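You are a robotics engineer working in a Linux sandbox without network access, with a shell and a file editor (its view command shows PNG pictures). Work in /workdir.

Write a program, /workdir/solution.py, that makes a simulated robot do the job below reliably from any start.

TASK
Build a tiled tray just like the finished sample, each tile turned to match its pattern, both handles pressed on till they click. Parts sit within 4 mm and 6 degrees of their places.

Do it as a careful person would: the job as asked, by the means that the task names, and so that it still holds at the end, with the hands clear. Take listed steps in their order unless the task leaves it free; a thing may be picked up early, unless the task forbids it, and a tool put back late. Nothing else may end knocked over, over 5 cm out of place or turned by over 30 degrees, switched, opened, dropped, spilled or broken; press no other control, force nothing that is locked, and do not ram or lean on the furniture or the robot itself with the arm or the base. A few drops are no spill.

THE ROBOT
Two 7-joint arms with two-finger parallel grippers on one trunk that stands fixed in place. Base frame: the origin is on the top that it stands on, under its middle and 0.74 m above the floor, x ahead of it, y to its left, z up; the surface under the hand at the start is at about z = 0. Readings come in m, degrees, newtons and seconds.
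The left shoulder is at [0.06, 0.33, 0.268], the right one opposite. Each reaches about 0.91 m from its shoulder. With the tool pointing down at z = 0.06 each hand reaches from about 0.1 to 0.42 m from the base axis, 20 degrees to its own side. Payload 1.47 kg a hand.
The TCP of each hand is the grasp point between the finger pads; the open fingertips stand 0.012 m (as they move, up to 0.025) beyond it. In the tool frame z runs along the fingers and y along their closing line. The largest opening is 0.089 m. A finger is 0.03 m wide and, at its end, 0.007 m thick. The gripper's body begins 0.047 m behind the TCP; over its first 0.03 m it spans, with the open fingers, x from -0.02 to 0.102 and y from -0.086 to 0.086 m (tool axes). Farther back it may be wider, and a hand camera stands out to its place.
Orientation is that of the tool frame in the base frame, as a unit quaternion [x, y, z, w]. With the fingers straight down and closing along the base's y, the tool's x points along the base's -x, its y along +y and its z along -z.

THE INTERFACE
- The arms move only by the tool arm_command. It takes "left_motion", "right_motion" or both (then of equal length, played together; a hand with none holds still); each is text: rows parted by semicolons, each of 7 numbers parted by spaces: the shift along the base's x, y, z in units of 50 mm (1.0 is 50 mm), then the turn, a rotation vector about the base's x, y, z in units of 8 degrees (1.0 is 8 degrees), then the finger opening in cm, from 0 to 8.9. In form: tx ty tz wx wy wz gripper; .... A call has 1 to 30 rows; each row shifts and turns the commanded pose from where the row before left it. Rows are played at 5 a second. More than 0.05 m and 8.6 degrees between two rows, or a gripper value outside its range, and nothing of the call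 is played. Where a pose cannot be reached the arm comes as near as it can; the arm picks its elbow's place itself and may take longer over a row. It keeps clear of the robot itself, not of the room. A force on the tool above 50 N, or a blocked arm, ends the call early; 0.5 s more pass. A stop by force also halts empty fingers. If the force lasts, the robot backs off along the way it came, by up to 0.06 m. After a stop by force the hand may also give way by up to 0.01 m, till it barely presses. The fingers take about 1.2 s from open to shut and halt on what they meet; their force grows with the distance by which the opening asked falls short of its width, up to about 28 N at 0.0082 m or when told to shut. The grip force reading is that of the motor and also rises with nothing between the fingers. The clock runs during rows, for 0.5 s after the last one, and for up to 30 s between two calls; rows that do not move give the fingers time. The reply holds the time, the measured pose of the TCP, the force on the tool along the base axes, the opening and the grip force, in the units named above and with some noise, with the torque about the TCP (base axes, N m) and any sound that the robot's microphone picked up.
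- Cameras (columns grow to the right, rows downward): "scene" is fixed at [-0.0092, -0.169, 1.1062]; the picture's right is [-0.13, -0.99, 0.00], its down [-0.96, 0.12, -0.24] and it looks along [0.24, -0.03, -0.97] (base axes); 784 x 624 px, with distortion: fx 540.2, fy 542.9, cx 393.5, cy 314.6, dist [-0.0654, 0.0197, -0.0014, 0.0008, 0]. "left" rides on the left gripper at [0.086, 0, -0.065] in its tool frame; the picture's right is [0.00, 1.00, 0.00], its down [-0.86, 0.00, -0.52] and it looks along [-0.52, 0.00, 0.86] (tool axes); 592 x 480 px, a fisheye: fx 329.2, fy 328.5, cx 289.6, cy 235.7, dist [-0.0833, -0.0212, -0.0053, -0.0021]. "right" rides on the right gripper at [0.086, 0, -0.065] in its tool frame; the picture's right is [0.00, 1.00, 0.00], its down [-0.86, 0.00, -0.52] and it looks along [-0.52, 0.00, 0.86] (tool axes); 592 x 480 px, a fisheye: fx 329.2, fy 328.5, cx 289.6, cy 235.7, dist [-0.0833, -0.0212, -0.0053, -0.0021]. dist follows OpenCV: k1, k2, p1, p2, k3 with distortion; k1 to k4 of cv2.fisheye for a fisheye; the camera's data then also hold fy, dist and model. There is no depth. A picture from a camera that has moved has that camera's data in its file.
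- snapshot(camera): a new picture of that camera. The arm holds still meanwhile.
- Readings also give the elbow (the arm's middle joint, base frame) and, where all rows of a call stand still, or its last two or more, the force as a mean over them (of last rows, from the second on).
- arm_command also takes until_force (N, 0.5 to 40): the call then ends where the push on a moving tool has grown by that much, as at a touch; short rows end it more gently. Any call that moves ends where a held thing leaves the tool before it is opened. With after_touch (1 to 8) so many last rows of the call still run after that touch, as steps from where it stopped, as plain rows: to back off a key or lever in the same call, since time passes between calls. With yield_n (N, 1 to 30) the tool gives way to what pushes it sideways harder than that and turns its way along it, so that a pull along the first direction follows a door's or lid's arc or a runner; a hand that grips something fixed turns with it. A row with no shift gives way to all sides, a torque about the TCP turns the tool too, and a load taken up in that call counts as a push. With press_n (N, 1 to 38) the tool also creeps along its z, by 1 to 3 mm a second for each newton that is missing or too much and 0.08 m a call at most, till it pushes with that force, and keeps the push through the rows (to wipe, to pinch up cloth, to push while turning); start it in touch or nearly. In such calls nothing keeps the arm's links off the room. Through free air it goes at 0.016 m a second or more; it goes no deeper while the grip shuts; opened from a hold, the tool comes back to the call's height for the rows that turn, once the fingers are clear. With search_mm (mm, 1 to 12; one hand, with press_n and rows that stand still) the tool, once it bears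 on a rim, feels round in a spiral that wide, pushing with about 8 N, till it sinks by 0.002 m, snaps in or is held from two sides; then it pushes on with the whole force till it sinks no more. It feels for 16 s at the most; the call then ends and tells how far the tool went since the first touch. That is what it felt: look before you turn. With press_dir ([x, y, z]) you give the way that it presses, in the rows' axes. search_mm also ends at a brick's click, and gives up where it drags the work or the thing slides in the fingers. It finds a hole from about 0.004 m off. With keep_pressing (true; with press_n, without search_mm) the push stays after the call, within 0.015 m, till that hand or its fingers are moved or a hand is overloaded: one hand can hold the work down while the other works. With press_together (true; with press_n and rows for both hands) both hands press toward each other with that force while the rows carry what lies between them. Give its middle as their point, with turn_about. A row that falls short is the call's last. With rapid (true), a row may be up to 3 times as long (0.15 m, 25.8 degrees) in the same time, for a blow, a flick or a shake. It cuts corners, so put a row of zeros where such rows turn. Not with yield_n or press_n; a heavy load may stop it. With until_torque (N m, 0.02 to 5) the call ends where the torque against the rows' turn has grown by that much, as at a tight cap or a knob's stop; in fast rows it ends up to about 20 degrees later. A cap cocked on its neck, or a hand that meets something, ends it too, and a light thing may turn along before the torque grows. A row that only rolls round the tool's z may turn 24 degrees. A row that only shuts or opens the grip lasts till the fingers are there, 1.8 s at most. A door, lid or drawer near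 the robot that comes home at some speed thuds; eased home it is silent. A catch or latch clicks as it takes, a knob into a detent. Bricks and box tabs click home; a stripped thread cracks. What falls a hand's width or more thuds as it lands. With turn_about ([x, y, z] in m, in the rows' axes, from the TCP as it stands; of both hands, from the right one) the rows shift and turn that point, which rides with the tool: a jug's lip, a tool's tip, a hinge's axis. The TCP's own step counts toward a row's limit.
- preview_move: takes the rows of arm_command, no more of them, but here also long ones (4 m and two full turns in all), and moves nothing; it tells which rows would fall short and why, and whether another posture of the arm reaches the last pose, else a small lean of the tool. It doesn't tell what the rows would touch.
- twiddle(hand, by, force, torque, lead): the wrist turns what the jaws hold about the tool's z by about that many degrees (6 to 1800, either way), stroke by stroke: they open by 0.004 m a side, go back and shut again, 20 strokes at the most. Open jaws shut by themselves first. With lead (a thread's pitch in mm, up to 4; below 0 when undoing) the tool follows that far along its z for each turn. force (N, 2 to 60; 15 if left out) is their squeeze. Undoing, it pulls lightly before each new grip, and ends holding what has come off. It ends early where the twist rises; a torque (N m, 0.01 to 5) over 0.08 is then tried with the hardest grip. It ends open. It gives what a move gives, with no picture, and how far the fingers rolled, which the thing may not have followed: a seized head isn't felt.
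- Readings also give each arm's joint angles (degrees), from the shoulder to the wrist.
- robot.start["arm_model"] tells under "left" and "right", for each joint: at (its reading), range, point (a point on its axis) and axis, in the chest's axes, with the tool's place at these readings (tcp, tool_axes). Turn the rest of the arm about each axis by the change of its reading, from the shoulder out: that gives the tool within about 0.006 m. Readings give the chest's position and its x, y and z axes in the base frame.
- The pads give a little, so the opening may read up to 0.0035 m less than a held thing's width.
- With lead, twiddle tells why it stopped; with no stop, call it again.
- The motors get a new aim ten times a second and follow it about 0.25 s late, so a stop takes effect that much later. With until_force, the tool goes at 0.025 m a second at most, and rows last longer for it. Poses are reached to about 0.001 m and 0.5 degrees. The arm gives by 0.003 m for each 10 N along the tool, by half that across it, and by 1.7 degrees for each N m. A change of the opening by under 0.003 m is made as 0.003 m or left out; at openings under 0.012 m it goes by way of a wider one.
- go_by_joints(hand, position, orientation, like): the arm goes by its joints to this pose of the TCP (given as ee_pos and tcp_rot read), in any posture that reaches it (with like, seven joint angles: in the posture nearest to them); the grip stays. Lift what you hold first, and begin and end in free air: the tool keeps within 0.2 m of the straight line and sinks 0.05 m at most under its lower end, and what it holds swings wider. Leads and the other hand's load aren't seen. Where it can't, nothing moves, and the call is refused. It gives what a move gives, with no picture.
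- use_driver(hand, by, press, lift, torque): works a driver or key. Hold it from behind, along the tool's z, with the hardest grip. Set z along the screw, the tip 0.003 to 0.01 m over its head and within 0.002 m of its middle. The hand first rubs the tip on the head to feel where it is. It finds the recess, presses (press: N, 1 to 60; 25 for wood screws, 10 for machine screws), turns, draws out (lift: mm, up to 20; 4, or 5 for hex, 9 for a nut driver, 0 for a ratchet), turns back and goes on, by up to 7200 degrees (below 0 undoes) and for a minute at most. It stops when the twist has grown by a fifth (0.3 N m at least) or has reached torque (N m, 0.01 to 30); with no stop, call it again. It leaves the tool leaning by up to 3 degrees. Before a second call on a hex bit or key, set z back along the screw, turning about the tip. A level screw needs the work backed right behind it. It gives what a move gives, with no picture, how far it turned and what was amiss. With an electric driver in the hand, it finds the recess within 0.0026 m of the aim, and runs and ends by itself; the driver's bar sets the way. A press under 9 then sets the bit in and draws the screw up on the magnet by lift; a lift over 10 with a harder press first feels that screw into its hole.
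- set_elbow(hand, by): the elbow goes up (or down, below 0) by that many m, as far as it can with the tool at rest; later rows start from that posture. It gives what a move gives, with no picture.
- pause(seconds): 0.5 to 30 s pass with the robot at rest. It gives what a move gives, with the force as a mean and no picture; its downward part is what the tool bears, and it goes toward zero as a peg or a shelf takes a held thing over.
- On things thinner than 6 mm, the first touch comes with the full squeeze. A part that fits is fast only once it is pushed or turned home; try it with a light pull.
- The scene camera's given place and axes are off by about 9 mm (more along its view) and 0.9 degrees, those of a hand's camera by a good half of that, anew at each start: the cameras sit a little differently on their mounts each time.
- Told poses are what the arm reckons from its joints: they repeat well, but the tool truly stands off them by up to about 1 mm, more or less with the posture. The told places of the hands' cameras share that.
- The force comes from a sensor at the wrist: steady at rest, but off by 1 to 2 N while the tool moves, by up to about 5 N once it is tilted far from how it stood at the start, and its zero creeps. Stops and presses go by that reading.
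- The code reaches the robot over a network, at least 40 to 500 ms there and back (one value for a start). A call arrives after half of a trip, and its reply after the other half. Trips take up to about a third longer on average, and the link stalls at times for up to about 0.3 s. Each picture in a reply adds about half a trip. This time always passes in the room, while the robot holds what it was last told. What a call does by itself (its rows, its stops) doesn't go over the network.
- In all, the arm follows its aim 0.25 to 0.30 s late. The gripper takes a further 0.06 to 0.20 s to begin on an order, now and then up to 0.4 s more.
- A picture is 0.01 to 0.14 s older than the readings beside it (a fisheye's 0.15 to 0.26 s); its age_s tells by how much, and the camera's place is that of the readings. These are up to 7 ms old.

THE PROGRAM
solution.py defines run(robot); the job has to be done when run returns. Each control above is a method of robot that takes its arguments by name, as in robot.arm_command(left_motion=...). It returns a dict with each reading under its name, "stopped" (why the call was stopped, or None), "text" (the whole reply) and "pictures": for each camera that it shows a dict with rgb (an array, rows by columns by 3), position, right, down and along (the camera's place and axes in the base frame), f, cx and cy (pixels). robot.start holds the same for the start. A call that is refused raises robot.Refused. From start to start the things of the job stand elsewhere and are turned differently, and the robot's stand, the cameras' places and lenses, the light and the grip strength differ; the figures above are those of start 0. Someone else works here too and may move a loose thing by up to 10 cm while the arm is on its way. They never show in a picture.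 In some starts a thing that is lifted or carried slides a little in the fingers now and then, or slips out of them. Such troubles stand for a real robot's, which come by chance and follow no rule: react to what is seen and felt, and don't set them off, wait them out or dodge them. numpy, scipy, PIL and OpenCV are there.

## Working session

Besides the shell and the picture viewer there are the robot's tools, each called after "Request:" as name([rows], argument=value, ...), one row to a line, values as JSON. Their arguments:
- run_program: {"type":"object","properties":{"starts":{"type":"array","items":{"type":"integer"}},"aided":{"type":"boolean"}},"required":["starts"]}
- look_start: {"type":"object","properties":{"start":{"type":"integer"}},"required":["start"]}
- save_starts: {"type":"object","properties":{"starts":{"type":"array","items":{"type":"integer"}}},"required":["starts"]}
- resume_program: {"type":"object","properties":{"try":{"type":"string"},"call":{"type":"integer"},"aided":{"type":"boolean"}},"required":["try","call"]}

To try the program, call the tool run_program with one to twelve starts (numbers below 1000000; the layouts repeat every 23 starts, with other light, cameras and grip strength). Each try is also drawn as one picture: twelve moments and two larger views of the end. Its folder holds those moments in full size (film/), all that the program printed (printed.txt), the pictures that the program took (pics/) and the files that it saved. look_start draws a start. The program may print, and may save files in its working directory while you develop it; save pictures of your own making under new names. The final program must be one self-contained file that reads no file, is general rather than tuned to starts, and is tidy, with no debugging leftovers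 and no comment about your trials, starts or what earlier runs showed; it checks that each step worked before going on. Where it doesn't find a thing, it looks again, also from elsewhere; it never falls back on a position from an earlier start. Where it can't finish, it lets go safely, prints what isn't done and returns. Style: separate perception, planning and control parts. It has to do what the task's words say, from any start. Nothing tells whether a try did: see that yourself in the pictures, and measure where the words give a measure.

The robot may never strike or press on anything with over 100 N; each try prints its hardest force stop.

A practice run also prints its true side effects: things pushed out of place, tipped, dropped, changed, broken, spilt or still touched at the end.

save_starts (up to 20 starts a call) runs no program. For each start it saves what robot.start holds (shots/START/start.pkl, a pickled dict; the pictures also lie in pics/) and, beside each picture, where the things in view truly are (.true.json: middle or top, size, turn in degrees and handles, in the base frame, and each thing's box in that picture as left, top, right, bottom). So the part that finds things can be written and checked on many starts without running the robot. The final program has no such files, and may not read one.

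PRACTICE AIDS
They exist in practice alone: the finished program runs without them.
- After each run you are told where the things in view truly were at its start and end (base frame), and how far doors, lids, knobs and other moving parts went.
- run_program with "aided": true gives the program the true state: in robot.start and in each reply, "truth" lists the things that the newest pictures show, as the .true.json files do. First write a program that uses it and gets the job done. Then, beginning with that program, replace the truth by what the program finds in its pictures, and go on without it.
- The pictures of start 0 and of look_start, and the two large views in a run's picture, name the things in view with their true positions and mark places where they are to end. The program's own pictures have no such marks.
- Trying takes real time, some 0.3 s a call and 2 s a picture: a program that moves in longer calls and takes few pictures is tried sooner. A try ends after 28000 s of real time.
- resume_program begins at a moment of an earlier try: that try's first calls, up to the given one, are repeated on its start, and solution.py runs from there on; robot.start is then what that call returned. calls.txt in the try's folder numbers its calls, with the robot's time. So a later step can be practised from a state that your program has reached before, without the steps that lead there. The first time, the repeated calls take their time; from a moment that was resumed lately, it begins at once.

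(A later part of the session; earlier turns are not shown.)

```bash
cd /workdir; sed -n 300,545p src/h_build.py; cat t91.py; cat press.py
```

```text
        """Dips one end of the held part at the likeliest place, again and again, till it sinks over its pin."""
        over, dipped = np.array([[(3.5, 12), (-6, 2.5)], [(-5, 2.5), (-7, -7)]])[end] * MM
        way_back = []
        for _ in range(16):
            offset = search.likeliest(end)
            hand.move(*way_back, pins.tool(offset, over), step=4 * MM)
            if norm((hand.tool - pins.tool(offset, over))[:2, 3]) > 0.8 * MM:
                hand.move(pins.tool(offset, over))
            hole, sank = self.dip(hand, pins, pins.tool(offset, dipped), end)
            if hole[2] < 2 * MM:
                search.note(hole[:2], end, sank)
            if sank:
                return
            way_back = [pins.tool(offset, over)]
            pins.pivot(end, (0.3, 0.6)[end] * min(hole[2] + 0.6 * MM, MM))
        raise Trouble(f"the {hand.held.kind.name} does not find its pin")

    def slip_on_pins(self, hand, place):
        """Lowers a rail or a handle over two pins: first the end under the camera, then the other, then both."""
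        pins, search = Pins(self.cell.tray.bottom.pose @ place, hand.held), PinSearch(hand.held.kind, self.chance)
        self.touch_pins(hand, pins)
        for end in (0, 1):
            self.find_pin(hand, pins, search, end)
        middle, left = search.middle(), pins.length - 9 * MM
        if hand.held.kind is SHORT_RAIL:    # its tongues have to pass the long rails' shoulders
            middle[1:] += 0.4 * MM * np.sign(place[0, 3] * self.cell.tray.bottom.pose[:3, 0] @ pins.top[:3, 1])
        for x, y in spiral(10) * 0.4 * MM:
            seat = pins.tool(middle + (x, y, y), (-pins.length, -pins.length))
            hand.move(raised(seat, min(left + 2 * MM, pins.length - 5 * MM)), step=2 * MM)
            left = hand.feel(seat, 1.5 * MM, 2.5)
            if left < 3.5 * MM:
                return
        raise Trouble(f"the {hand.held.kind.name} does not go down on its pins")

    # ---- pushing tiles

    def measure_tiles(self):
        """Looks down on the tray and fits each tile in it."""
        cell, hand, views, unseen = self.cell, self.cell.right, [], self.cell.tray.tiles
        cell.use(hand)
        hand.open_to(WIDE_OPEN)
        while unseen and len(views) < 4:
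            views.append(cell.look_at(hand, cell.tray.bottom.pose[:3, 3], 0.21, views))
            cell.follow_tray(hand, views[-1])
            fits = {slot: fit_part(views[-1:], slot.part, flat_doubt(4, 3), cell.scenery()) for slot in unseen}
            unseen = [slot for slot, (tile, match) in fits.items() if match < GOOD_TILE_MATCH or not slot.holds(cell.tray.local(tile))]
            for slot in set(fits) - set(unseen):
                slot.part.pose = fits[slot][0].pose
        if unseen:
            raise Trouble("a tile in the tray is not where it was")

    def push(self, start, ends):
        """Lowers the shut fingers into the tray and pushes with their backs toward some points, given in its frame.

        Gives where the fingers got to.
        """
        cell, tray = self.cell, self.cell.tray
        across = angle_about(Z, Y, np.append(np.subtract(ends[0], start), 0))

        def poses(yaw):
            first, *rest = (tray.bottom.pose @ tool_pose((*point, 2 * MM + fingertip(0)), yaw) for point in (start, *ends))
            return [over_the_tray(tray, raised(first, LIFT)), raised(first, LIFT), first, *rest, raised(rest[-1], LIFT)]

        for hand in (cell.right, cell.left):
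            reach = self.plan(hand, [Reach(poses(yaw), yaw=yaw) for yaw in (across, across + np.pi)], 0)
            if reach:
                break
        else:
            raise Trouble("a tile that has to be pushed cannot be reached")
        cell.use(hand)
        hand.open_to(0)
        cell.travel_to(hand, reach.posture)
        cell.follow_tray(hand)
        first, *goals = poses(reach.yaw)[2:-1]
        self.come_down(hand, first)
        for goal in goals:
            hand.feel(goal, 3 * MM, 5)
        reached, clear = apply(inverse(tray.bottom.pose), hand.tool[:3, 3]), blend(hand.aim, first, 0.3)
        hand.move(clear, raised(clear, LIFT))
        return reached

    def widen_gap(self, slot):
        """Pushes the tiles on both sides of a slot of the middle row up to their rails."""
        tray, x = self.cell.tray, slot.start[0, 3]
        self.push((x, 0), [(x, side * (ROW_PITCH - 0.023 - FINGER_THICKNESS)) for side in (1, -1)])
        for other in tray.column(slot.start)[:2]:
            local = tray.local(other.part)
            other.part.pose = tray.bottom.pose @ shift(y=other.place[1, 3] - local[1, 3]) @ local

    def push_row(self, row, outward):
        """Pushes the end of a row inward."""
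        tray, y = self.cell.tray, row[0].place[1, 3]
        start, end = ((outward * (x + FINGER_THICKNESS), y) for x in (tray.row_end(row, outward) + 5 * MM, ROW_END))
        front = outward * self.push(start, [end])[0] - FINGER_THICKNESS - 0.025
        for slot in sorted(row, key=lambda slot: -outward * slot.place[0, 3]):
            ahead = min(front - outward * tray.local(slot.part)[0, 3], 0)
            slot.part.pose = tray.bottom.pose @ shift(outward * ahead) @ tray.local(slot.part)
            front = outward * tray.local(slot.part)[0, 3] - 0.05

    def make_room(self, rail):
        """Pushes the rows of tiles out of a short rail's place."""
        tray, outward = self.cell.tray, np.sign(rail.place[0, 3])
        for _ in range(4):
            self.measure_tiles()
            rows = [row for row in tray.rows if tray.row_end(row, outward) > ROW_END + 1.8 * MM]
            if not rows:
                return
            for row in rows:
                self.push_row(row, outward)
        raise Trouble("the rows of tiles do not close up")

    # ---- pressing a handle on

    def press_handle(self, slot):
        """Presses on a handle with the shut fingers till it clicks: on its middle, harder each time, then toward its ends."""
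        cell, hand = self.cell, self.cell.right

        def home(along, yaw):
            return cell.tray.bottom.pose @ slot.place @ tool_pose((along, 0, 5 * MM + fingertip(0)), yaw)

        cell.use(hand)
        hand.open_to(0)
        above = {yaw: raised(home(0, yaw), 0.03) for yaw in (np.pi / 2, -np.pi / 2)}
        reach = self.plan(hand, [Reach([over_the_tray(cell.tray, tool), tool, home(0, yaw)], yaw=yaw) for yaw, tool in above.items()], 0)
        if reach is None:
            raise Trouble("a handle cannot be reached for pressing")
        cell.travel_to(hand, reach.posture)
        cell.follow_tray(hand)
        hand.move(above[reach.yaw])
        hand.heard_click()
        self.pressed.append(slot)
        for along, force in HANDLE_PRESSES:
            seat = home(along, reach.yaw)
            hand.move(raised(seat, 0.01), step=8 * MM)
            hand.play([raised(seat, -0.022)], 1.5 * MM, **({"until_force": force} if force else {}))
            self.clicked += [slot] if hand.heard_click() else []
            hand.rise(0.01)
            if slot in self.clicked and along == 0:
                break
        hand.move(above[reach.yaw])
        if slot not in self.clicked:
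            raise Trouble("a handle does not click on")

    # ---- the whole job

    def advance(self):
        """Does the next thing that the tray needs. Tells whether there was one."""
        cell, tray = self.cell, self.cell.tray
        empty = [slot for slot in tray.slots if slot.part is None]
        if not empty:
            unpressed = [slot for slot in tray.handles if slot not in self.clicked and self.pressed.count(slot) < 3]
            self.press_handle(min(unpressed, key=self.pressed.count)) if unpressed else self.measure_tiles()
            return bool(unpressed)
        rails = sorted((slot for slot in tray.long_rails if slot.part is None), key=lambda slot: cramping(
            apply(tray.bottom.pose @ slot.place, np.outer((-0.03, 0.03), X)), cell.fixtures))
        roomier = len(rails) < 2 and self.failed_slides < 3 and roomier_place(tray.bottom, cell.fixtures, cell.rack, cell.loose)
        strays = [part for part in cell.loose if in_the_way([tray.bottom.pose], part, 0.002 if roomier or rails else 0.024)]
        if strays:
            self.shift_aside(strays)
        elif roomier:
            goal, blockers = roomier
            way = [Part(BOARD, blend(tray.bottom.pose, goal, share)) for share in (0.25, 0.5, 0.75, 1)]
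            self.shift_aside(blockers, way) if blockers else self.slide_tray(goal)
        elif rails:
            self.fill(rails[0])
        else:
            if empty[0] in tray.short_rails:
                self.make_room(empty[0])
            elif empty[0] in tray.rows[2] and (tray.gap_for(empty[0]) < 51.3 * MM or self.setbacks > 1):
                self.widen_gap(empty[0])
            self.fill(empty[0])
        return True

    def free_hand(self, hand):
        """Lifts a hand off whatever it is at, and sets down what it holds."""
        if hand.tool[2, 3] < 0.085 or (hand.tool[2, 3] < 0.13 and tool_tilt(hand.tool) < 30 * DEG):
            if not hand.held:
                hand.open_to(min(hand.width + 0.004, WIDE_OPEN))
            hand.rise(max(0.09 - hand.tool[2, 3], 0.015))
        if hand.held:
            self.set_down(hand, self.hands_for(hand.held.kind)[0])

    def recover(self):
        """Frees the hands and finds out how things stand."""
        for hand in self.cell.hands:
            self.free_hand(hand)
        if self.cell.tray is None:
            self.cell.find_rack()
        missing = self.cell.survey()
        on_top = [tile for tile in self.cell.loose_of(*TILES) if tile.pose[2, 3] > TILE_ON_RACK + 3 * MM]
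        if self.cell.loose_of(UPTURNED):
            self.turn_face_up(self.cell.loose_of(UPTURNED))
        elif missing and on_top:        # it may hide another
            self.shift_aside(on_top)
        if missing:
            raise Trouble("could not see: " + ", ".join(missing))

    def build(self):
        """Works on till the tray is done, or till there have been too many steps or setbacks."""
        unsure = True
        for _ in range(MAX_STEPS):
            try:
                if unsure:
                    self.recover()
                    unsure = False
                if not self.advance():
                    return
            except Exception as trouble:
                print("Setback:", trouble)
                unsure, self.setbacks = True, self.setbacks + 1
                if self.setbacks >= MAX_SETBACKS:
                    return

    def withdraw(self):
        """Leaves both hands empty and up out of the way."""
        for hand in self.cell.hands:
            for _ in range(3):
                try:
                    self.free_hand(hand)
                    self.cell.travel_to(hand, self.cell.parking_of(hand))
                    break
                except Trouble as trouble:
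                    print("Setback:", trouble)

    def shortcomings(self):
        tray = self.cell.tray
        if tray is None:
            return ["the tray's bottom was not found, so nothing is built"]
        found = [f"a {slot.kind.name} is not mounted" for slot in tray.slots if not slot.part]
        found += ["a handle has not clicked on" for slot in tray.handles if slot.part and slot not in self.clicked]
        for slot in tray.tiles:
            distance, angle = gap_between(tray.local(slot.part), slot.place) if slot.part else (0, 0)
            if distance > 4 * MM or angle > 6 * DEG:
                found.append(f"a {slot.kind.name} is {distance / MM:.0f} mm and {angle / DEG:.0f} degrees off its place")
        return found


def run(robot):
    builder = Builder(Cell(robot))
    builder.build()
    builder.withdraw()
    print("\n".join(f"Not done: {text}" for text in builder.shortcomings()) or "The tray is finished.")
exec(open('/workdir/ld.py').read())
from scipy.optimize import nnls
st=pickle.load(open('shots/0/start.pkl','rb')); arm=Arm('right',st['arm_model']['right'])
data=pickle.load(open('runs/022_start0/give.pkl','rb'))
def jac(q):
    fr=arm.frames(q); tool=fr[7]@arm.tool; ax=rotate(fr[:7,:3,:3],arm.axes); pt=rotate(fr[:7,:3,:3],arm.points)+fr[:7,:3,3]
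    return np.cross(ax,tool[:3,3]-pt)
log=pickle.load(open('runs/021_start50/log.pkl','rb'))
for groups in ([[0,1],[2,3,4],[5,6]],[[0,1,2,3,4,5,6]],[[0,1,2,3],[4,5,6]]):
    def Cs(q): J=jac(q); return [J[g].T@J[g] for g in groups]+[np.diag([0,0,1.]),np.diag([1.,1,0])]
    A=[];b=[]
    for goal,F,tool,q,T,q0 in data:
        A.append(np.array([C@F for C in Cs(q)]).T); b.append(apply(tool,[0,0,.025])-apply(goal,[0,0,.025]))
    A=np.vstack(A); b=np.concatenate(b); x,_=nnls(A,b); r=(A@x-b).reshape(-1,3)
    print(groups,'x',x*1000,'rms mm',r.std(0)*1000)
    C=lambda q: sum(v*c for v,c in zip(x,Cs(q)))
    s=''
    for goal,F,tool,q,T,q0 in data[::6]:
        g=C(q)@Z; s+=' (%.2f %.1fN/9mm)'%(norm(g[:2])/g[2],.009/g[2])
    for i in (1087,1132):
        q=np.array(log[i][2]['right_joint angles'])*DEG; s+=' | %s %s'%(C(q)@Z*50e3,C(q)@np.array(log[i][2]['right_contact_force'])*1000)
    print(s)
import pickle,sys,glob,re,numpy as np
from scipy.spatial.transform import Rotation
np.set_printoptions(precision=1,suppress=True,linewidth=200)
for d in sorted(sum((glob.glob('runs/%s*'%a) for a in sys.argv[1:]),[])):
    try: log=pickle.load(open(d+'/log.pkl','rb')); tr=open(d+'/trace.txt').read()
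    except Exception: continue
    out=[]
    for m in re.finditer(r'PRESS_HANDLE \n\s+#(\d+)',tr):
        i=int(m[1]); s=''
        for j in range(i,min(i+32,len(log))):
            name,kw,r=log[j]
            if j>i+3 and name=='go_by_joints' and s: break
            if name!='arm_command' or isinstance(r,str): continue
            rows=kw.get('right_motion','').split(';')
            if len(rows)>18:
                p0=np.array(log[j-1][2]['right_ee_pos']); p1=np.array(r['right_ee_pos']); R=Rotation.from_quat(r['right_tcp_rot']).as_matrix()
                dl=R.T@(p1-p0)*1000; rad=(p1-[.06,-.33,0])[:2]; 
                if not s: s='r%.2f a%3.0f:'%(np.linalg.norm(rad),np.degrees(np.arccos(abs(rad@R[:2,0])/np.linalg.norm(rad))))
                row=re.search(r'row (\d+)',r['stopped'] or ''); lim=re.search(r'limit at (\d+)',r['stopped'] or '')
                s+=' [%s r%s %.1f,%.1f%s]'%(kw.get('until_force') or (lim[1] if lim else 'F%.0f'%r['right_contact_force'][2]),row[1] if row else '-',dl[0],dl[1],' CLICK' if r.get('heard') else '')
        out.append(s)
    for s in out: print(d[5:].replace('_start',':'),s)
```

```bash
cd /workdir; python press.py 021 | cut -c1-260; python t91.py; cat trf.sh; cat x8.py | head -60
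```

```text
021:46 r0.30 a 90: [30 r15 0.1,0.5 CLICK]
021:46 r0.37 a 54: [30 r16 -1.0,-0.5 CLICK]
021:50 r0.50 a  3: [30 r20 6.0,-0.5] [40 r21 5.7,-0.8] [F42 r- 5.8,-0.2] [40 r21 4.0,-1.0] [40 r21 3.4,-0.2] [F40 r- 4.7,0.2]
021:50 r0.28 a  5: [30 r17 5.1,0.0] [40 r19 5.2,0.6] [51 r22 5.8,-0.1] [40 r19 1.9,0.1] [40 r17 2.1,-0.8] [55 r22 6.3,0.8]
021:50 r0.50 a  3: [30 r19 5.2,-1.0] [40 r21 5.9,-0.2] [F46 r- 3.0,-1.0 CLICK]
021:50 r0.29 a  5: [30 r19 5.7,-0.0] [40 r21 5.5,-0.0] [54 r22 6.9,0.3] [40 r18 3.8,-0.3] [40 r19 1.1,-0.5] [53 r22 6.8,-0.4]
021:50 r0.29 a  6: [30 r17 5.2,-0.3] [40 r20 5.2,0.0] [52 r21 5.4,0.5] [40 r18 4.1,0.6] [40 r19 2.0,0.2] [54 r22 6.4,-0.4]
021:52 r0.31 a 77: [30 r16 0.0,1.3] [40 r18 0.7,-0.1 CLICK]
021:52 r0.33 a 63: [30 r17 -0.9,1.3] [40 r18 -1.1,0.9 CLICK]
021:54 r0.32 a 78: [30 r16 0.4,-1.0 CLICK]
021:54 r0.42 a 47: [30 r17 0.8,-0.7 CLICK]
021:57 r0.40 a 61: [30 r17 0.8,-1.4] [40 r20 0.7,-0.2 CLICK]
021:57 r0.54 a 41: [30 r20 0.9,-0.5 CLICK]
021:61 r0.45 a 41: [30 r18 0.7,0.3 CLICK]
021:61 r0.32 a 68: [30 r16 1.1,0.5] [40 r19 0.2,0.3 CLICK]
021:62 r0.32 a 71: [30 r16 0.7,-0.5 CLICK]
021:62 r0.44 a 43: [30 r19 1.2,-1.1 CLICK]
021:64 r0.31 a 81: [30 r16 -0.9,-2.0] [40 r17 -0.4,-1.7 CLICK]
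021:64 r0.35 a 61: [30 r16 -0.1,-0.2 CLICK]
021:66 r0.31 a 76: [30 r16 -0.0,0.5] [40 r17 -0.4,0.7] [55 r22 -0.4,0.3 CLICK]
021:66 r0.42 a 46: [30 r18 -0.4,-0.3 CLICK]
021:67 r0.50 a 10: [30 r21 4.8,0.3] [40 r22 6.3,-0.3] [F42 r- 5.3,-0.3] [40 r19 0.5,0.2] [40 r21 0.2,0.5] [51 r21 1.5,0.0]
021:67 r0.29 a 18: [30 r18 1.2,0.1 CLICK]
021:68 r0.32 a 70: [30 r15 -0.2,-0.4] [40 r19 -0.3,-1.3 CLICK]
021:68 r0.32 a 70: [30 r17 0.2,-1.0 CLICK]
021:88 r0.49 a 23: [30 r18 0.3,0.5 CLICK]
021:88 r0.30 a 39: [30 r17 1.8,1.5 CLICK]
[[0, 1], [2, 3, 4], [5, 6]] x [1.17 0.17 8.98 0.28 0.  ] rms mm [0.47 0.32 0.36]
 (0.61 19.3N/9mm) (0.63 21.2N/9mm) (0.58 17.2N/9mm) (0.52 13.8N/9mm) (0.46 11.2N/9mm) | [ 9.21 10.8  30.05] [ 3.69  3.71 22.  ] | [ 8.61  9.55 22.3 ] [0.44 0.67 1.38]
[[0, 1, 2, 3, 4, 5, 6]] x [1.09 0.25 0.2 ] rms mm [0.58 0.46 0.44]
 (0.59 19.6N/9mm) (0.61 21.8N/9mm) (0.57 17.4N/9mm) (0.50 13.6N/9mm) (0.43 10.8N/9mm) | [ 9.17 10.41 31.85] [ 3.17  5.01 23.58] | [ 8.15  9.63 24.14] [0.21 0.87 1.5 ]
[[0, 1, 2, 3], [4, 5, 6]] x [0.93 4.24 0.27 0.11] rms mm [0.48 0.41 0.36]
 (0.62 19.1N/9mm) (0.64 20.8N/9mm) (0.60 17.2N/9mm) (0.54 13.9N/9mm) (0.47 11.4N/9mm) | [ 9.48 11.63 31.28] [ 3.32  5.21 22.85] | [ 9.1  10.61 24.7 ] [0.33 0.87 1.54]
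tr () 
{ 
    awk "/#$2 /,/#$3 /" runs/$1/trace.txt | sed 's/ q\[[^]]*\]//; s/{.until_force.: /u/' | cut -c1-${4:-150}
}

import pickle
def run(robot):
    c = Cell(robot); ry = -0.052
    c.fixtures, c.rack = [Part(FIXTURES, shift(y=ry))], Part(RACK, shift(y=ry))
    h = c.right; c.make_way_for(h); h.open_to(0); data = []
    for x, y, z in ((.368, -.434, .008), (.32, -.25, 0), (.44, -.22, 0), (.53, -.13, 0), (.6, -.03, 0)):
        out = unit(np.array([x, y, 0]) - h.arm.base); heading = angle_about(Z, X, out)
        for yaw in (heading, heading + np.pi / 2):
            seat = tool_pose((x, y, z + fingertip(0)), yaw)
            reach = c.plan(h, [Reach([raised(s, .09), raised(s, .004)], seat=s) for s in (seat, seat @ turn(Z, np.pi))], 0)
            if reach is None: print('no', x, y); continue
            seat = reach.seat; c.travel_to(h, reach.posture); h.move(raised(seat, .03), raised(seat, .008))
            h.feel(raised(seat, -.004), 1.0 * MM, 2); touch = h.aim.copy(); touch[:3, 3] = h.tool[:3, 3]
            for slant in (0, .3, .6):
                h.move(raised(touch, .004), step=4 * MM); h.move(raised(touch, .003)); free = dict(h.readings)
                goal = shift(*(-.009 * (Z + slant * out))) @ touch
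                start = h.aim; h.play([touch, goal], 2 * MM); h.play([goal, goal, goal], 1); got = dict(h.readings)
                d = (h.tool - goal)[:3, 3] * 1000; F = h.reading('contact_force') - np.array(free['right_contact_force'])
                print('r%.2f yaw%4.0f slant %.1f give out %.1f side %.1f up %.1f F out %.1f side %.1f up %.1f' % (norm(seat[:2, 3] - h.arm.base[:2]), wrap(yaw_of(seat) + np.pi - heading) / DEG, slant, d @ out, d @ np.cross(Z, out), d[2], F @ out, F @ np.cross(Z, out), F[2]))
                data.append((goal, F, h.tool, h.posture, h.reading('torque'), np.array(free['right_joint angles']) * DEG))
                h.play([touch, raised(touch, .004)], 3 * MM)
            h.rise(.08)
    pickle.dump(data, open('give.pkl', 'wb'))
```

```bash
cd /workdir; cat dev.py; sed -n 350,420p runs/021_start62/trace.txt | cut -c1-260
```

```text
# ---- development wrapper ----
import pickle, time, traceback, sys, builtins
np.set_printoptions(precision=2, suppress=True, linewidth=170)
_LOG = []; MAX_CALLS = 1500
def note(*a): _LOG.append(' '.join(str(x) for x in a))
def print(*a):
    if a and not isinstance(a[-1], Trouble) and isinstance(a[-1], Exception): a = a + (traceback.format_exc(),)
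    note('>>>', *a); builtins.print('#%d' % (len(_REC.log) - 1), *a)
def _show(p): return '%s %s y%.2f t%.1f' % (p.kind.name, p.pose[:3, 3] * 1000, yaw_of(p.pose) / DEG, tilt_of(p.pose) / DEG)
class Recorder:
    def __init__(s, robot):
        s.robot, s.start, s.Refused, s.log, s.pics = robot, robot.start, robot.Refused, [], 0
        s.keep('start', {}, robot.start)
    def keep(s, name, kw, r):
        if not isinstance(r, str):
            r = dict(r); r['pictures'] = {c: {k: v for k, v in p.items() if k != 'rgb'} for c, p in (r.get('pictures') or {}).items()}
        s.log.append((name, kw, r))
    def __getattr__(s, name):
        def call(**kw):
            if len(s.log) > MAX_CALLS: raise KeyboardInterrupt
            try: r = getattr(s.robot, name)(**kw)
            except s.Refused as e:
                s.keep(name, kw, str(e)); note('   #%d %s REFUSED %s' % (len(s.log) - 1, name, e), np.round(kw.get('like', 0))); raise
            s.keep(name, kw, r)
            h = kw.get('hand') or ('left' if 'left_motion' in kw else 'right')
            if name != 'snapshot':
                q = np.array(r[h + '_joint angles'])
                more = (' offlike %.0f' % abs(q - kw['like']).max()) if 'like' in kw else ' ' + str({k: v for k, v in kw.items() if 'motion' not in k} or '')
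                extra = {k: v for k, v in r.items() if not k.startswith(('left', 'right', 'chest', 'stopped', 'hardest', 'stops so')) and k not in ('t', 'text', 'pictures', 'truth')}
                note('   #%d t%.0f %s %s p%s q%s F%s w%.1f/%.0f%s %s %s' % (len(s.log) - 1, r['t'], name[:3], h[0], (np.array(r[h + '_ee_pos']) * 1000).round(1), q.round().astype(int), r[h + '_contact_force'], r[h + '_gripper_width'] * 1000, r[h + '_gripper_force'], more, (r['stopped'] or '')[:150].replace('the force on the tool changed by as much as was asked; the commanded pose now lies on the row', 'TOUCH|').split('|')[0], extra or ''))
            else: s.pics += 1; note('   #%d snap %d' % (len(s.log) - 1, s.pics))
            return r
        return call
def _trace(owner, name, after=None, before=None):
    f = owner[name] if isinstance(owner, dict) else getattr(owner, name)
    def g(*a, **k):
        caller = sys._getframe(1).f_code.co_name
        if before: note(name.upper(), before(*a, **k))
        r = f(*a, **k)
        if after:
            t = after(caller, r, *a, **k)
            if t: note('      ', name, '<' + caller, t)
        return r
    owner.__setitem__(name, g) if isinstance(owner, dict) else setattr(owner, name, g)
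_G = globals()
_trace(_G, 'fit_part', lambda c, r, v, p, *a: c in ('part_in', 'measure_held') and 'm%.2f moved %s %s' % (r[1], (inverse(v[0].tool) @ r[0].pose - inverse(v[0].tool) @ p.pose)[:3, 3] * 1000, v[0].tool[:3, :3].T @ rotvec_of(r[0].pose @ inverse(p.pose)) / DEG))
_trace(_G, 'fit_loose', lambda c, r, v, p, *a: c in ('pick', 'set_down') and 'm%.2f %s moved %s' % (r[1], _show(r[0]), (r[0].pose - p.pose)[:3, 3] * 1000))
_trace(_G, 'fit_outlines', lambda c, r, v, p, *a: c in ('fit_tray',) and 'm%.2f moved %s %.2f' % (r[1], (r[0] @ p[0].pose - p[0].pose)[:3, 3] * 1000, yaw_of(r[0]) / DEG))
_trace(_G, 'calibrate', lambda c, r, cam, *a: '%s %s %s' % (r, (inverse(NOMINAL_MOUNT) @ cam.mount)[:3, 3] * 1000, rotvec_of(inverse(NOMINAL_MOUNT) @ cam.mount) * 1000))
_trace(Cell, 'take_stock', lambda c, r, s, *a: 'missing %s\n' % r + '\n'.join('          ' + ('loose ' if p in s.loose else '') + _show(p) for p in s.parts()))
_trace(Hand, 'feel', lambda c, r, s, g, *a: '%s %s' % ((s.tool - g)[:3, 3] * 1000, rotvec_of(s.tool @ inverse(g)) / DEG))
_trace(Pins, 'hole', lambda c, r, s, t, e: '%d %s' % (e, r * 1000))
_trace(PinSearch, 'middle', lambda c, r, s: '%s' % (r * 1000))
_trace(Builder, 'fill', before=lambda s, slot: '%s %s cpu %.0f' % (slot.kind.name, slot.place[:2, 3] * 1000, time.process_time()))
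_trace(Builder, 'pick', before=lambda s, h, r: '%s %s cost %.1f tilt %.0f roll %.0f along %.0f open %.0f' % (h.side, _show(r.part), r.cost, tool_tilt(r.poses[0]) / DEG, r.grip.roll / DEG, r.grip.along * 1000, r.opening * 1000))
for _n in ('mount', 'set_down', 'push_row', 'widen_gap', 'press_handle', 'recover', 'slide_tray', 'shift_aside', 'pass_on'): _trace(Builder, _n, before=lambda *a: '')
_trace(Builder, 'measure_tiles', lambda c, r, s: '\n' + '\n'.join('        ' + ' '.join('%s%5.1f' % ((s.cell.tray.local(t.part) - t.place)[:2, 3] * 1000, yaw_of(inverse(t.place) @ s.cell.tray.local(t.part)) / DEG) for t in row) for row in s.cell.tray.rows))
_trace(Tray, 'gap_for', lambda c, r, *a: '%.1f' % (r * 1000))
_FITS, _CELLS = [], []
_trace(Cell, '__init__', lambda c, r, s, *a: _CELLS.append(s))
def _pk(ps): return [(p.kind.name, p.pose.copy()) for p in ps]
_look = Hand.look
def _look2(s):
    v = _look(s); v.call = len(_REC.log) - 1; return v
Hand.look = _look2
def _keep(owner, name, what):
    f = getattr(owner, name)
    def g(s, *a, **k):
        _FITS.append((name, len(_REC.log) - 1, dict(what(s, *a, **k), scenery=_pk(s.scenery()), tray=_pk(s.tray.parts()) if s.tray else None)))
        return f(s, *a, **k)
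    setattr(owner, name, g)
_keep(Cell, 'fit_tray', lambda s, views, hand=None: dict(views=[v.call for v in views], held=_pk([hand.held]) if hand and hand.held else []))
_keep(Cell, 'measure_held', lambda s, hand, view: dict(views=[view.call], held=_pk([hand.held]), width=hand.held_width))
_keep(Cell, 'take_stock', lambda s, views, earlier: dict(views=[v.call for v in views]))
_run = run
def run(robot):
    global _REC
    _REC = rec = Recorder(robot); t0 = time.process_time()
    try: _run(rec)
    except BaseException: print(traceback.format_exc()[-600:])
    print('cpu %.0f' % (time.process_time() - t0), 'pics', rec.pics)
    pickle.dump((_FITS, {h.side: (h.camera.mount, h.camera.white) for h in _CELLS[0].hands}), open('fits.pkl', 'wb'))
    if type(robot).__name__ not in ('Replay', 'Mock'):
        pickle.dump(rec.log, open('log.pkl', 'wb')); open('trace.txt', 'w').write('\n'.join(_LOG) + '\n')
   #220 t433 arm l p[ 270.5 -102.6   33.6] q[ 55  21   8 126  -5  34 -29] F[-0.5, -0.2, 0.5] w49.9/26 {'until_force': 3}  
       feel <lay_tile [ 0.19 -0.14  0.4 ] [ 0.04  0.24 -0.01]
   #221 t434 arm l p[ 269.8 -106.2   34.1] q[ 56  21   9 125  -5  34 -29] F[-0.1, 0.5, 0.0] w49.9/25   
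   #222 t436 arm l p[ 269.7 -106.2   34.1] q[ 56  21   9 125  -6  34 -29] F[-0.6, -0.1, 0.4] w55.9/0   
   #223 t437 arm l p[ 269.9 -106.7   89.5] q[ 54  14  10 124  -4  42 -30] F[-0.1, -0.1, 0.4] w55.9/0   
   #224 t438 arm l p[277.8 -49.5  88.1] q[ 51   7   9 134  -2  39 -36] F[-0.3, -0.3, 0.1] w55.9/0   
   #225 snap 56
       fit_outlines <fit_tray m0.99 moved [ 0.17  0.04 -0.17] 0.05
       fit_part <part_in m0.98 moved [ 0.32  0.45 -0.41] [0.09 0.07 0.01]
FILL corner tile [75.75 51.2 ] cpu 82
PICK left corner tile [287.84 250.15  17.84] y3.42 t0.0 cost 1.3 tilt 0 roll 0 along 0 open 62
   #226 t441 arm l p[277.6 -49.6  87.9] q[ 51   7   9 134  -2  39 -36] F[-0.4, 0.0, 0.1] w61.9/0   
   #227 t443 go_ l p[288.2 249.9  88.9] q[ 21 -34  -2 172  -2  42 -66] F[-0.2, -0.3, 0.5] w61.9/0 offlike 0  
   #228 snap 57
       fit_loose <pick m0.70 corner tile [288.27 249.62  17.1 ] y3.66 t0.0 moved [ 0.43 -0.53 -0.74]
   #229 t447 go_ l p[308.5 250.2 141.5] q[  29  -38  -11  164   -9   54 -155] F[-0.2, -0.2, 0.2] w61.9/0 offlike 1  
   #230 snap 58
       fit_loose <pick m0.96 corner tile [287.59 249.77  17.58] y3.57 t0.0 moved [-0.25 -0.38 -0.26]
   #231 t450 go_ l p[287.3 250.5  88.5] q[ 21 -34  -3 172  -2  42 -66] F[-0.4, -0.3, 0.4] w61.9/0 offlike 0  
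   #232 t451 arm l p[287.3 249.5  55.8] q[ 22 -25  -3 174  -2  32 -66] F[-0.3, -0.2, 0.3] w61.9/0   
   #233 t453 arm l p[287.3 249.6  32.6] q[ 21 -18  -2 175  -2  23 -65] F[-0.3, -0.3, 0.3] w61.9/0 {'until_force': 3}  
       feel <come_down [-0.29 -0.17 -0.8 ] [ 0.18 -0.3   0.24]
   #234 t455 arm l p[287.3 249.7  32.8] q[ 21 -19  -2 175  -2  23 -65] F[-0.5, -0.2, 1.2] w49.9/25   
   #235 t456 arm l p[287.3 249.3  87.9] q[ 22 -34  -2 173  -2  41 -65] F[-0.1, -0.4, -0.1] w49.9/25   
MOUNT 
   #236 t461 go_ l p[ 224.9 -100.2   86.8] q[ 74  10  -5 130   2  39 150] F[-0.2, -0.3, -0.2] w49.9/24 offlike 3  
   #237 snap 59
       fit_part <measure_held m0.97 moved [0.67 0.05 0.62] [-0.65 -0.21 -0.2 ]
       fit_part <measure_held m0.97 moved [0.87 0.06 0.43] [-0.52 -0.13 -0.12]
       fit_outlines <fit_tray m0.98 moved [ 0.15  0.05 -0.06] -0.17
   #238 t463 arm l p[206.9 -95.1  56.1] q[ 75  13  -4 132   2  35 152] F[-0.7, -0.3, 0.0] w49.9/25   
   #239 t465 arm l p[206.9 -95.4  32.9] q[ 74  16  -4 133   2  31 152] F[-0.2, -0.3, 0.9] w49.9/26 {'until_force': 3}  
       feel <lay_tile [-0.1  -0.07  0.2 ] [-0.02 -0.2   0.06]
   #240 t467 arm l p[206.4 -98.4  33.5] q[ 75  17  -4 132   2  31 152] F[0.6, 1.6, -0.3] w49.9/25   
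   #241 t468 arm l p[206.8 -99.7  33.6] q[ 74  17  -3 132   3  32 151] F[-0.2, -0.3, 0.3] w55.9/0   
   #242 t470 arm l p[206.4 -99.7  88.8] q[ 74   9  -3 131   2  40 152] F[-0.4, -0.1, 0.1] w55.9/0   
   #243 t471 arm l p[224.8 -99.9  86.2] q[ 73  10  -4 130   2  40 150] F[-0.4, 0.0, 0.3] w55.9/0   
   #244 snap 60
       fit_outlines <fit_tray m0.95 moved [-0.18 -0.74  0.07] 0.43
       fit_part <part_in m0.97 moved [ 0.32  0.08 -0.73] [-0.34  0.31  0.24]
FILL corner tile [-75.75 -51.2 ] cpu 83
PICK left corner tile [459.84 330.84  18.24] y88.19 t0.0 cost 2.0 tilt 0 roll 0 along 0 open 62
   #245 t473 arm l p[225.1 -99.9  86.3] q[ 73  10  -4 130   2  40 151] F[-0.2, -0.2, 0.3] w61.9/0   
   #246 t477 go_ l p[459.4 330.7  88.5] q[ 87   8 -87 142  12  38 -11] F[-0.1, -0.4, 0.3] w61.9/0 offlike 1  
   #247 snap 61
       fit_loose <pick m0.97 corner tile [460.48 330.86  17.35] y88.47 t0.0 moved [ 0.63  0.03 -0.89]
   #248 t479 arm l p[460.6 331.   54.8] q[ 68  15 -66 142  25  34 -20] F[-0.4, -0.1, 0.2] w61.9/0   
   #249 t480 arm l p[460.6 330.4  33.4] q[ 61  19 -58 142  31  32 -24] F[-0.1, -0.2, 0.4] w61.9/0 {'until_force': 3}  
       feel <come_down [ 0.12 -0.47  0.22] [ 0.01 -0.02 -0.07]
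   #250 t482 arm l p[460.6 330.4  33.6] q[ 62  19 -58 142  31  32 -24] F[-0.2, -0.1, 0.7] w49.9/26   
   #251 t484 arm l p[460.7 331.1  88.3] q[ 84   6 -84 142   9  38  -8] F[-0.2, -0.3, -0.2] w49.9/26   
MOUNT 
   #252 t485 go_ l p[440.8 236.7 110. ] q[ 81  -6 -70 140  -1  45 -19] F[-0.1, -0.2, 0.0] w49.9/25 offlike 3  
   #253 t487 go_ l p[391.3 -18.5  87.8] q[ 57  14 -11 125   4  42 -53] F[-0.3, -0.5, 0.1] w49.9/25 offlike 3  
   #254 snap 62
       fit_part <measure_held m0.89 moved [-0.34 -0.02  3.11] [-0.11  0.34 -0.01]
       fit_part <measure_held m0.87 moved [2.75 0.47 0.29] [0.07 0.88 0.14]
       fit_part <measure_held m0.89 moved [-0.09 -0.01  0.08] [-0.02 -0.03 -0.01]
       fit_outlines <fit_tray m1.00 moved [-0.36 -0.14  0.09] -0.11
   #255 t489 arm l p[409.1 -23.8  60.5] q[ 56  20 -10 122   5  39 -55] F[0.2, -0.5, -0.2] w49.9/24   
   #256 t491 arm l p[408.4 -23.9  36.4] q[ 55  23  -9 122   6  35 -56] F[0.1, -0.1, -0.3] w49.9/26 {'until_force': 3}  
       feel <lay_tile [-0.43  0.47 -0.22] [-0.05 -0.1  -0.2 ]
   #257 t492 arm l p[409.6 -20.7  37.5] q[ 55  22 -10 123   6  35 -56] F[0.0, -1.0, -0.3] w49.9/25   
   #258 t494 arm l p[409.6 -20.7  37.5] q[ 55  22 -10 123   6  35 -56] F[0.0, -0.3, 0.2] w55.9/0   
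   #259 t495 arm l p[409.3 -20.2  92.9] q[ 55  15 -10 122   3  43 -54] F[0.0, -0.2, 0.1] w55.9/0   
   #260 t496 arm l p[391.4 -18.3  88.6] q[ 55  14  -9 125   4  42 -53] F[-0.2, 0.0, -0.2] w55.9/0   
   #261 snap 63
       fit_outlines <fit_tray m1.00 moved [-0.12  0.28  0.23] -0.04
       fit_part <part_in m0.90 moved [-0.49 -0.29 -0.11] [-0.56 -0.39 -0.02]
FILL border tile [-25.25 -51.2 ] cpu 84
PICK left border tile [369.97 335.29  18.32] y-0.87 t0.0 cost 1.2 tilt 0 roll 0 along 0 open 62
```

```bash
cd /workdir; grep -n "PICK\|>>>" runs/021_start62/trace.txt | cut -c1-200 | sed -n 1,50p; awk '/#358 /,/#385 /' runs/021_start62/trace.txt | cut -c1-220
```

```text
59:PICK right long rail [ 459.75 -229.11   10.12] y156.06 t0.0 cost 1.3 tilt 0 roll 0 along -42 open 28
125:PICK right long rail [ 210.36 -192.56   10.77] y158.12 t0.0 cost 2.7 tilt 0 roll 0 along -42 open 28
169:PICK left corner tile [370.23 160.84  16.35] y93.32 t0.0 cost 1.1 tilt 0 roll 0 along 0 open 62
197:>>> Setback: a corner tile is not in the left hand
247:PICK left corner tile [379.42 -59.24  17.59] y-93.61 t0.0 cost 1.3 tilt 0 roll 0 along 0 open 62
271:PICK left corner tile [620.2  234.43   9.7 ] y-9.57 t0.0 cost 0.7 tilt 0 roll 0 along 0 open 62
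299:PICK left border tile [458.03 248.25  17.98] y-89.25 t0.0 cost 0.6 tilt 0 roll 0 along 0 open 62
328:PICK left border tile [456.38 162.85  17.83] y-85.62 t0.0 cost 0.7 tilt 0 roll 0 along 0 open 62
360:PICK left corner tile [287.84 250.15  17.84] y3.42 t0.0 cost 1.3 tilt 0 roll 0 along 0 open 62
391:PICK left corner tile [459.84 330.84  18.24] y88.19 t0.0 cost 2.0 tilt 0 roll 0 along 0 open 62
420:PICK left border tile [369.97 335.29  18.32] y-0.87 t0.0 cost 1.2 tilt 0 roll 0 along 0 open 62
448:PICK left border tile [196.74 161.13  17.79] y-174.82 t0.0 cost 2.7 tilt 0 roll 0 along 0 open 62
475:PICK left corner tile [285.07 335.57  17.85] y91.11 t0.0 cost 2.0 tilt 0 roll 0 along 0 open 62
503:PICK left border tile [199.7  248.78  17.65] y85.92 t0.1 cost 4.9 tilt 14 roll 0 along 0 open 62
530:PICK left flower tile [369.54 248.4   18.08] y3.03 t0.0 cost 0.8 tilt 0 roll 0 along 0 open 62
561:PICK left flower tile [284.43 161.34  17.51] y-0.44 t0.0 cost 0.8 tilt 0 roll 0 along 0 open 62
588:PICK left border tile [208.13 332.86  17.87] y-4.49 t0.0 cost 9.9 tilt 24 roll 0 along 0 open 62
599:>>> Setback: the fingers met something on their way down
649:PICK left border tile [208.21 333.33  17.4 ] y-4.38 t0.0 cost 9.8 tilt 24 roll 0 along 0 open 62
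661:>>> Setback: the fingers met something on their way down
724:PICK left border tile [208.25 333.15  17.28] y-4.35 t0.0 cost 10.1 tilt 24 roll 0 along 0 open 62
736:>>> Setback: the fingers met something on their way down
800:PICK left border tile [208.   332.78  17.08] y-4.45 t0.1 cost 9.9 tilt 24 roll 0 along 0 open 62
812:>>> Setback: the fingers met something on their way down
876:PICK left border tile [207.87 333.31  16.63] y-4.33 t0.0 cost 11.9 tilt 24 roll 0 along 0 open 62
888:>>> Setback: the fingers met something on their way down
952:PICK left border tile [208.21 333.54  17.3 ] y-4.59 t0.1 cost 10.0 tilt 24 roll 0 along 0 open 62
964:>>> Setback: the fingers met something on their way down
1028:PICK left border tile [207.64 333.59  16.02] y-4.55 t0.1 cost 5.2 tilt 14 roll 0 along 0 open 62
1064:PICK left border tile [619.77 235.09  11.55] y80.55 t0.0 cost 3.1 tilt 0 roll 0 along 0 open 62
1144:PICK right short rail [ 331.45 -331.94    9.49] y173.85 t0.0 cost 1.1 tilt 0 roll 0 along -1 open 28
1238:PICK right short rail [ 319.63 -379.64    9.21] y0.06 t0.0 cost 1.4 tilt 0 roll 0 along -1 open 28
1287:PICK right handle [ 311.14 -414.3     6.08] y-178.24 t95.0 cost 1.9 tilt 0 roll -95 along -1 open 37
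1355:PICK right handle [ 372.39 -566.19    5.94] y4.07 t95.0 cost 3.7 tilt 0 roll -95 along -1 open 37
1453:>>> The tray is finished.
1454:>>> cpu 287 pics 192
   #358 snap 82
       fit_outlines <fit_tray m0.99 moved [-0.02 -0.    0.05] -0.10
       fit_part <part_in m0.95 moved [-0.41  0.05  0.02] [-0.07 -0.11  0.11]
       gap_for <advance 51.9
FILL border tile [75.75  0.  ] cpu 92
PICK left border tile [208.13 332.86  17.87] y-4.49 t0.0 cost 9.9 tilt 24 roll 0 along 0 open 62
   #359 t653 arm l p[275.7 -61.4  88.7] q[ 61   8   0 132   0  40 145] F[-0.3, 0.3, -0.5] w61.9/0   
   #360 t655 go_ l p[343.8 139.6 226.4] q[ 46 -24 -16 140   2  65  89] F[-0.3, 0.3, -0.2] w61.9/0 offlike 5  
   #361 t659 go_ l p[208.7 342.1  91.4] q[  21 -104  -79  175  -56   99  -74] F[-0.3, 0.5, -0.5] w61.9/0 offlike 5  
   #362 snap 83
       fit_loose <pick m0.98 border tile [208.11 331.54  17.5 ] y-4.42 t0.0 moved [-0.02 -1.31 -0.37]
   #363 t661 arm l p[208.5 340.2  57.7] q[ 16 -97 -88 177 -65  93 -79] F[-0.3, 0.3, -0.4] w61.9/0   
   #364 t663 arm l p[208.4 341.   41.5] q[ 15 -94 -94 177 -70  91 -81] F[-0.3, 0.3, -0.4] w61.9/0 {'until_force': 3}  
       feel <come_down [-0.43 -0.01  5.7 ] [ 0.09  0.13 -0.08]
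   #365 t664 arm l p[208.5 341.1  41.5] q[ 15 -94 -94 177 -70  91 -81] F[-0.2, 0.4, -0.3] w61.9/0 {'until_force': 3}  
       feel <come_down [-0.33  0.09  5.7 ] [ 0.09  0.13 -0.08]
>>> Setback: the fingers met something on their way down
RECOVER 
   #366 t665 arm l p[208.5 341.1  41.5] q[ 15 -94 -94 177 -70  91 -81] F[-0.3, 0.3, -0.3] w66.0/0   
   #367 t667 arm l p[208.8 341.   90.6] q[  19 -100  -78  175  -55   96  -76] F[-0.2, 0.4, -0.7] w66.0/0   
   #368 t668 go_ l p[208.5 340.7 130.5] q[  25 -102  -66  172  -44   98  -72] F[-0.4, 0.3, -0.3] w66.0/0 offlike 1  
   #369 t672 go_ l p[162.8 611.3 300.3] q[-69 -36   0 137   0  79  91] F[-0.5, 0.1, -0.2] w66.0/0 offlike 1  
   #370 t675 go_ r p[309.3 -83.7 141.8] q[ 34 -16  10 148   4  47 -48] F[-0.2, -0.6, -0.3] w88.8/0 offlike 1  
   #371 snap 84
   #372 t678 go_ r p[299.7 -62.6 142. ] q[ 44 -14   4 147   1  47  47] F[-0.3, -0.2, -0.5] w88.8/0 offlike 3  
   #373 snap 85
   #374 t681 go_ r p[267.7 259.9 256.7] q[ 66  32   6  68  -4  80 102] F[-0.4, -0.2, -0.4] w88.8/0 offlike 1  
   #375 snap 86
   #376 t684 go_ r p[390.8 235.4 254.3] q[56 25  4 85 -2 56  1] F[-0.4, -0.4, -0.6] w88.3/0 offlike 3  
   #377 snap 87
   #378 t687 go_ r p[198.5  -5.6 257. ] q[ 63 -24   3 135   1  68 -24] F[-0.1, 0.0, -0.4] w88.3/0 offlike 1  
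   #379 snap 88
   #380 t688 go_ r p[385.3 -70.1 254.2] q[ 48 -21 -11 138   2  50 -24] F[0.0, -0.7, -0.5] w88.8/0 offlike 1  
   #381 snap 89
   #382 t691 go_ r p[ 460.4 -248.3  256.2] q[ 14 -13  -2 126   0  67 -48] F[-0.3, -0.2, -0.6] w88.8/0 offlike 0  
   #383 snap 90
   #384 t693 go_ r p[ 441.  -427.3  256. ] q[ -3 -16 -11 128  -3  67 -72] F[-0.4, -0.2, -0.5] w88.3/0 offlike 1  
   #385 snap 91
```

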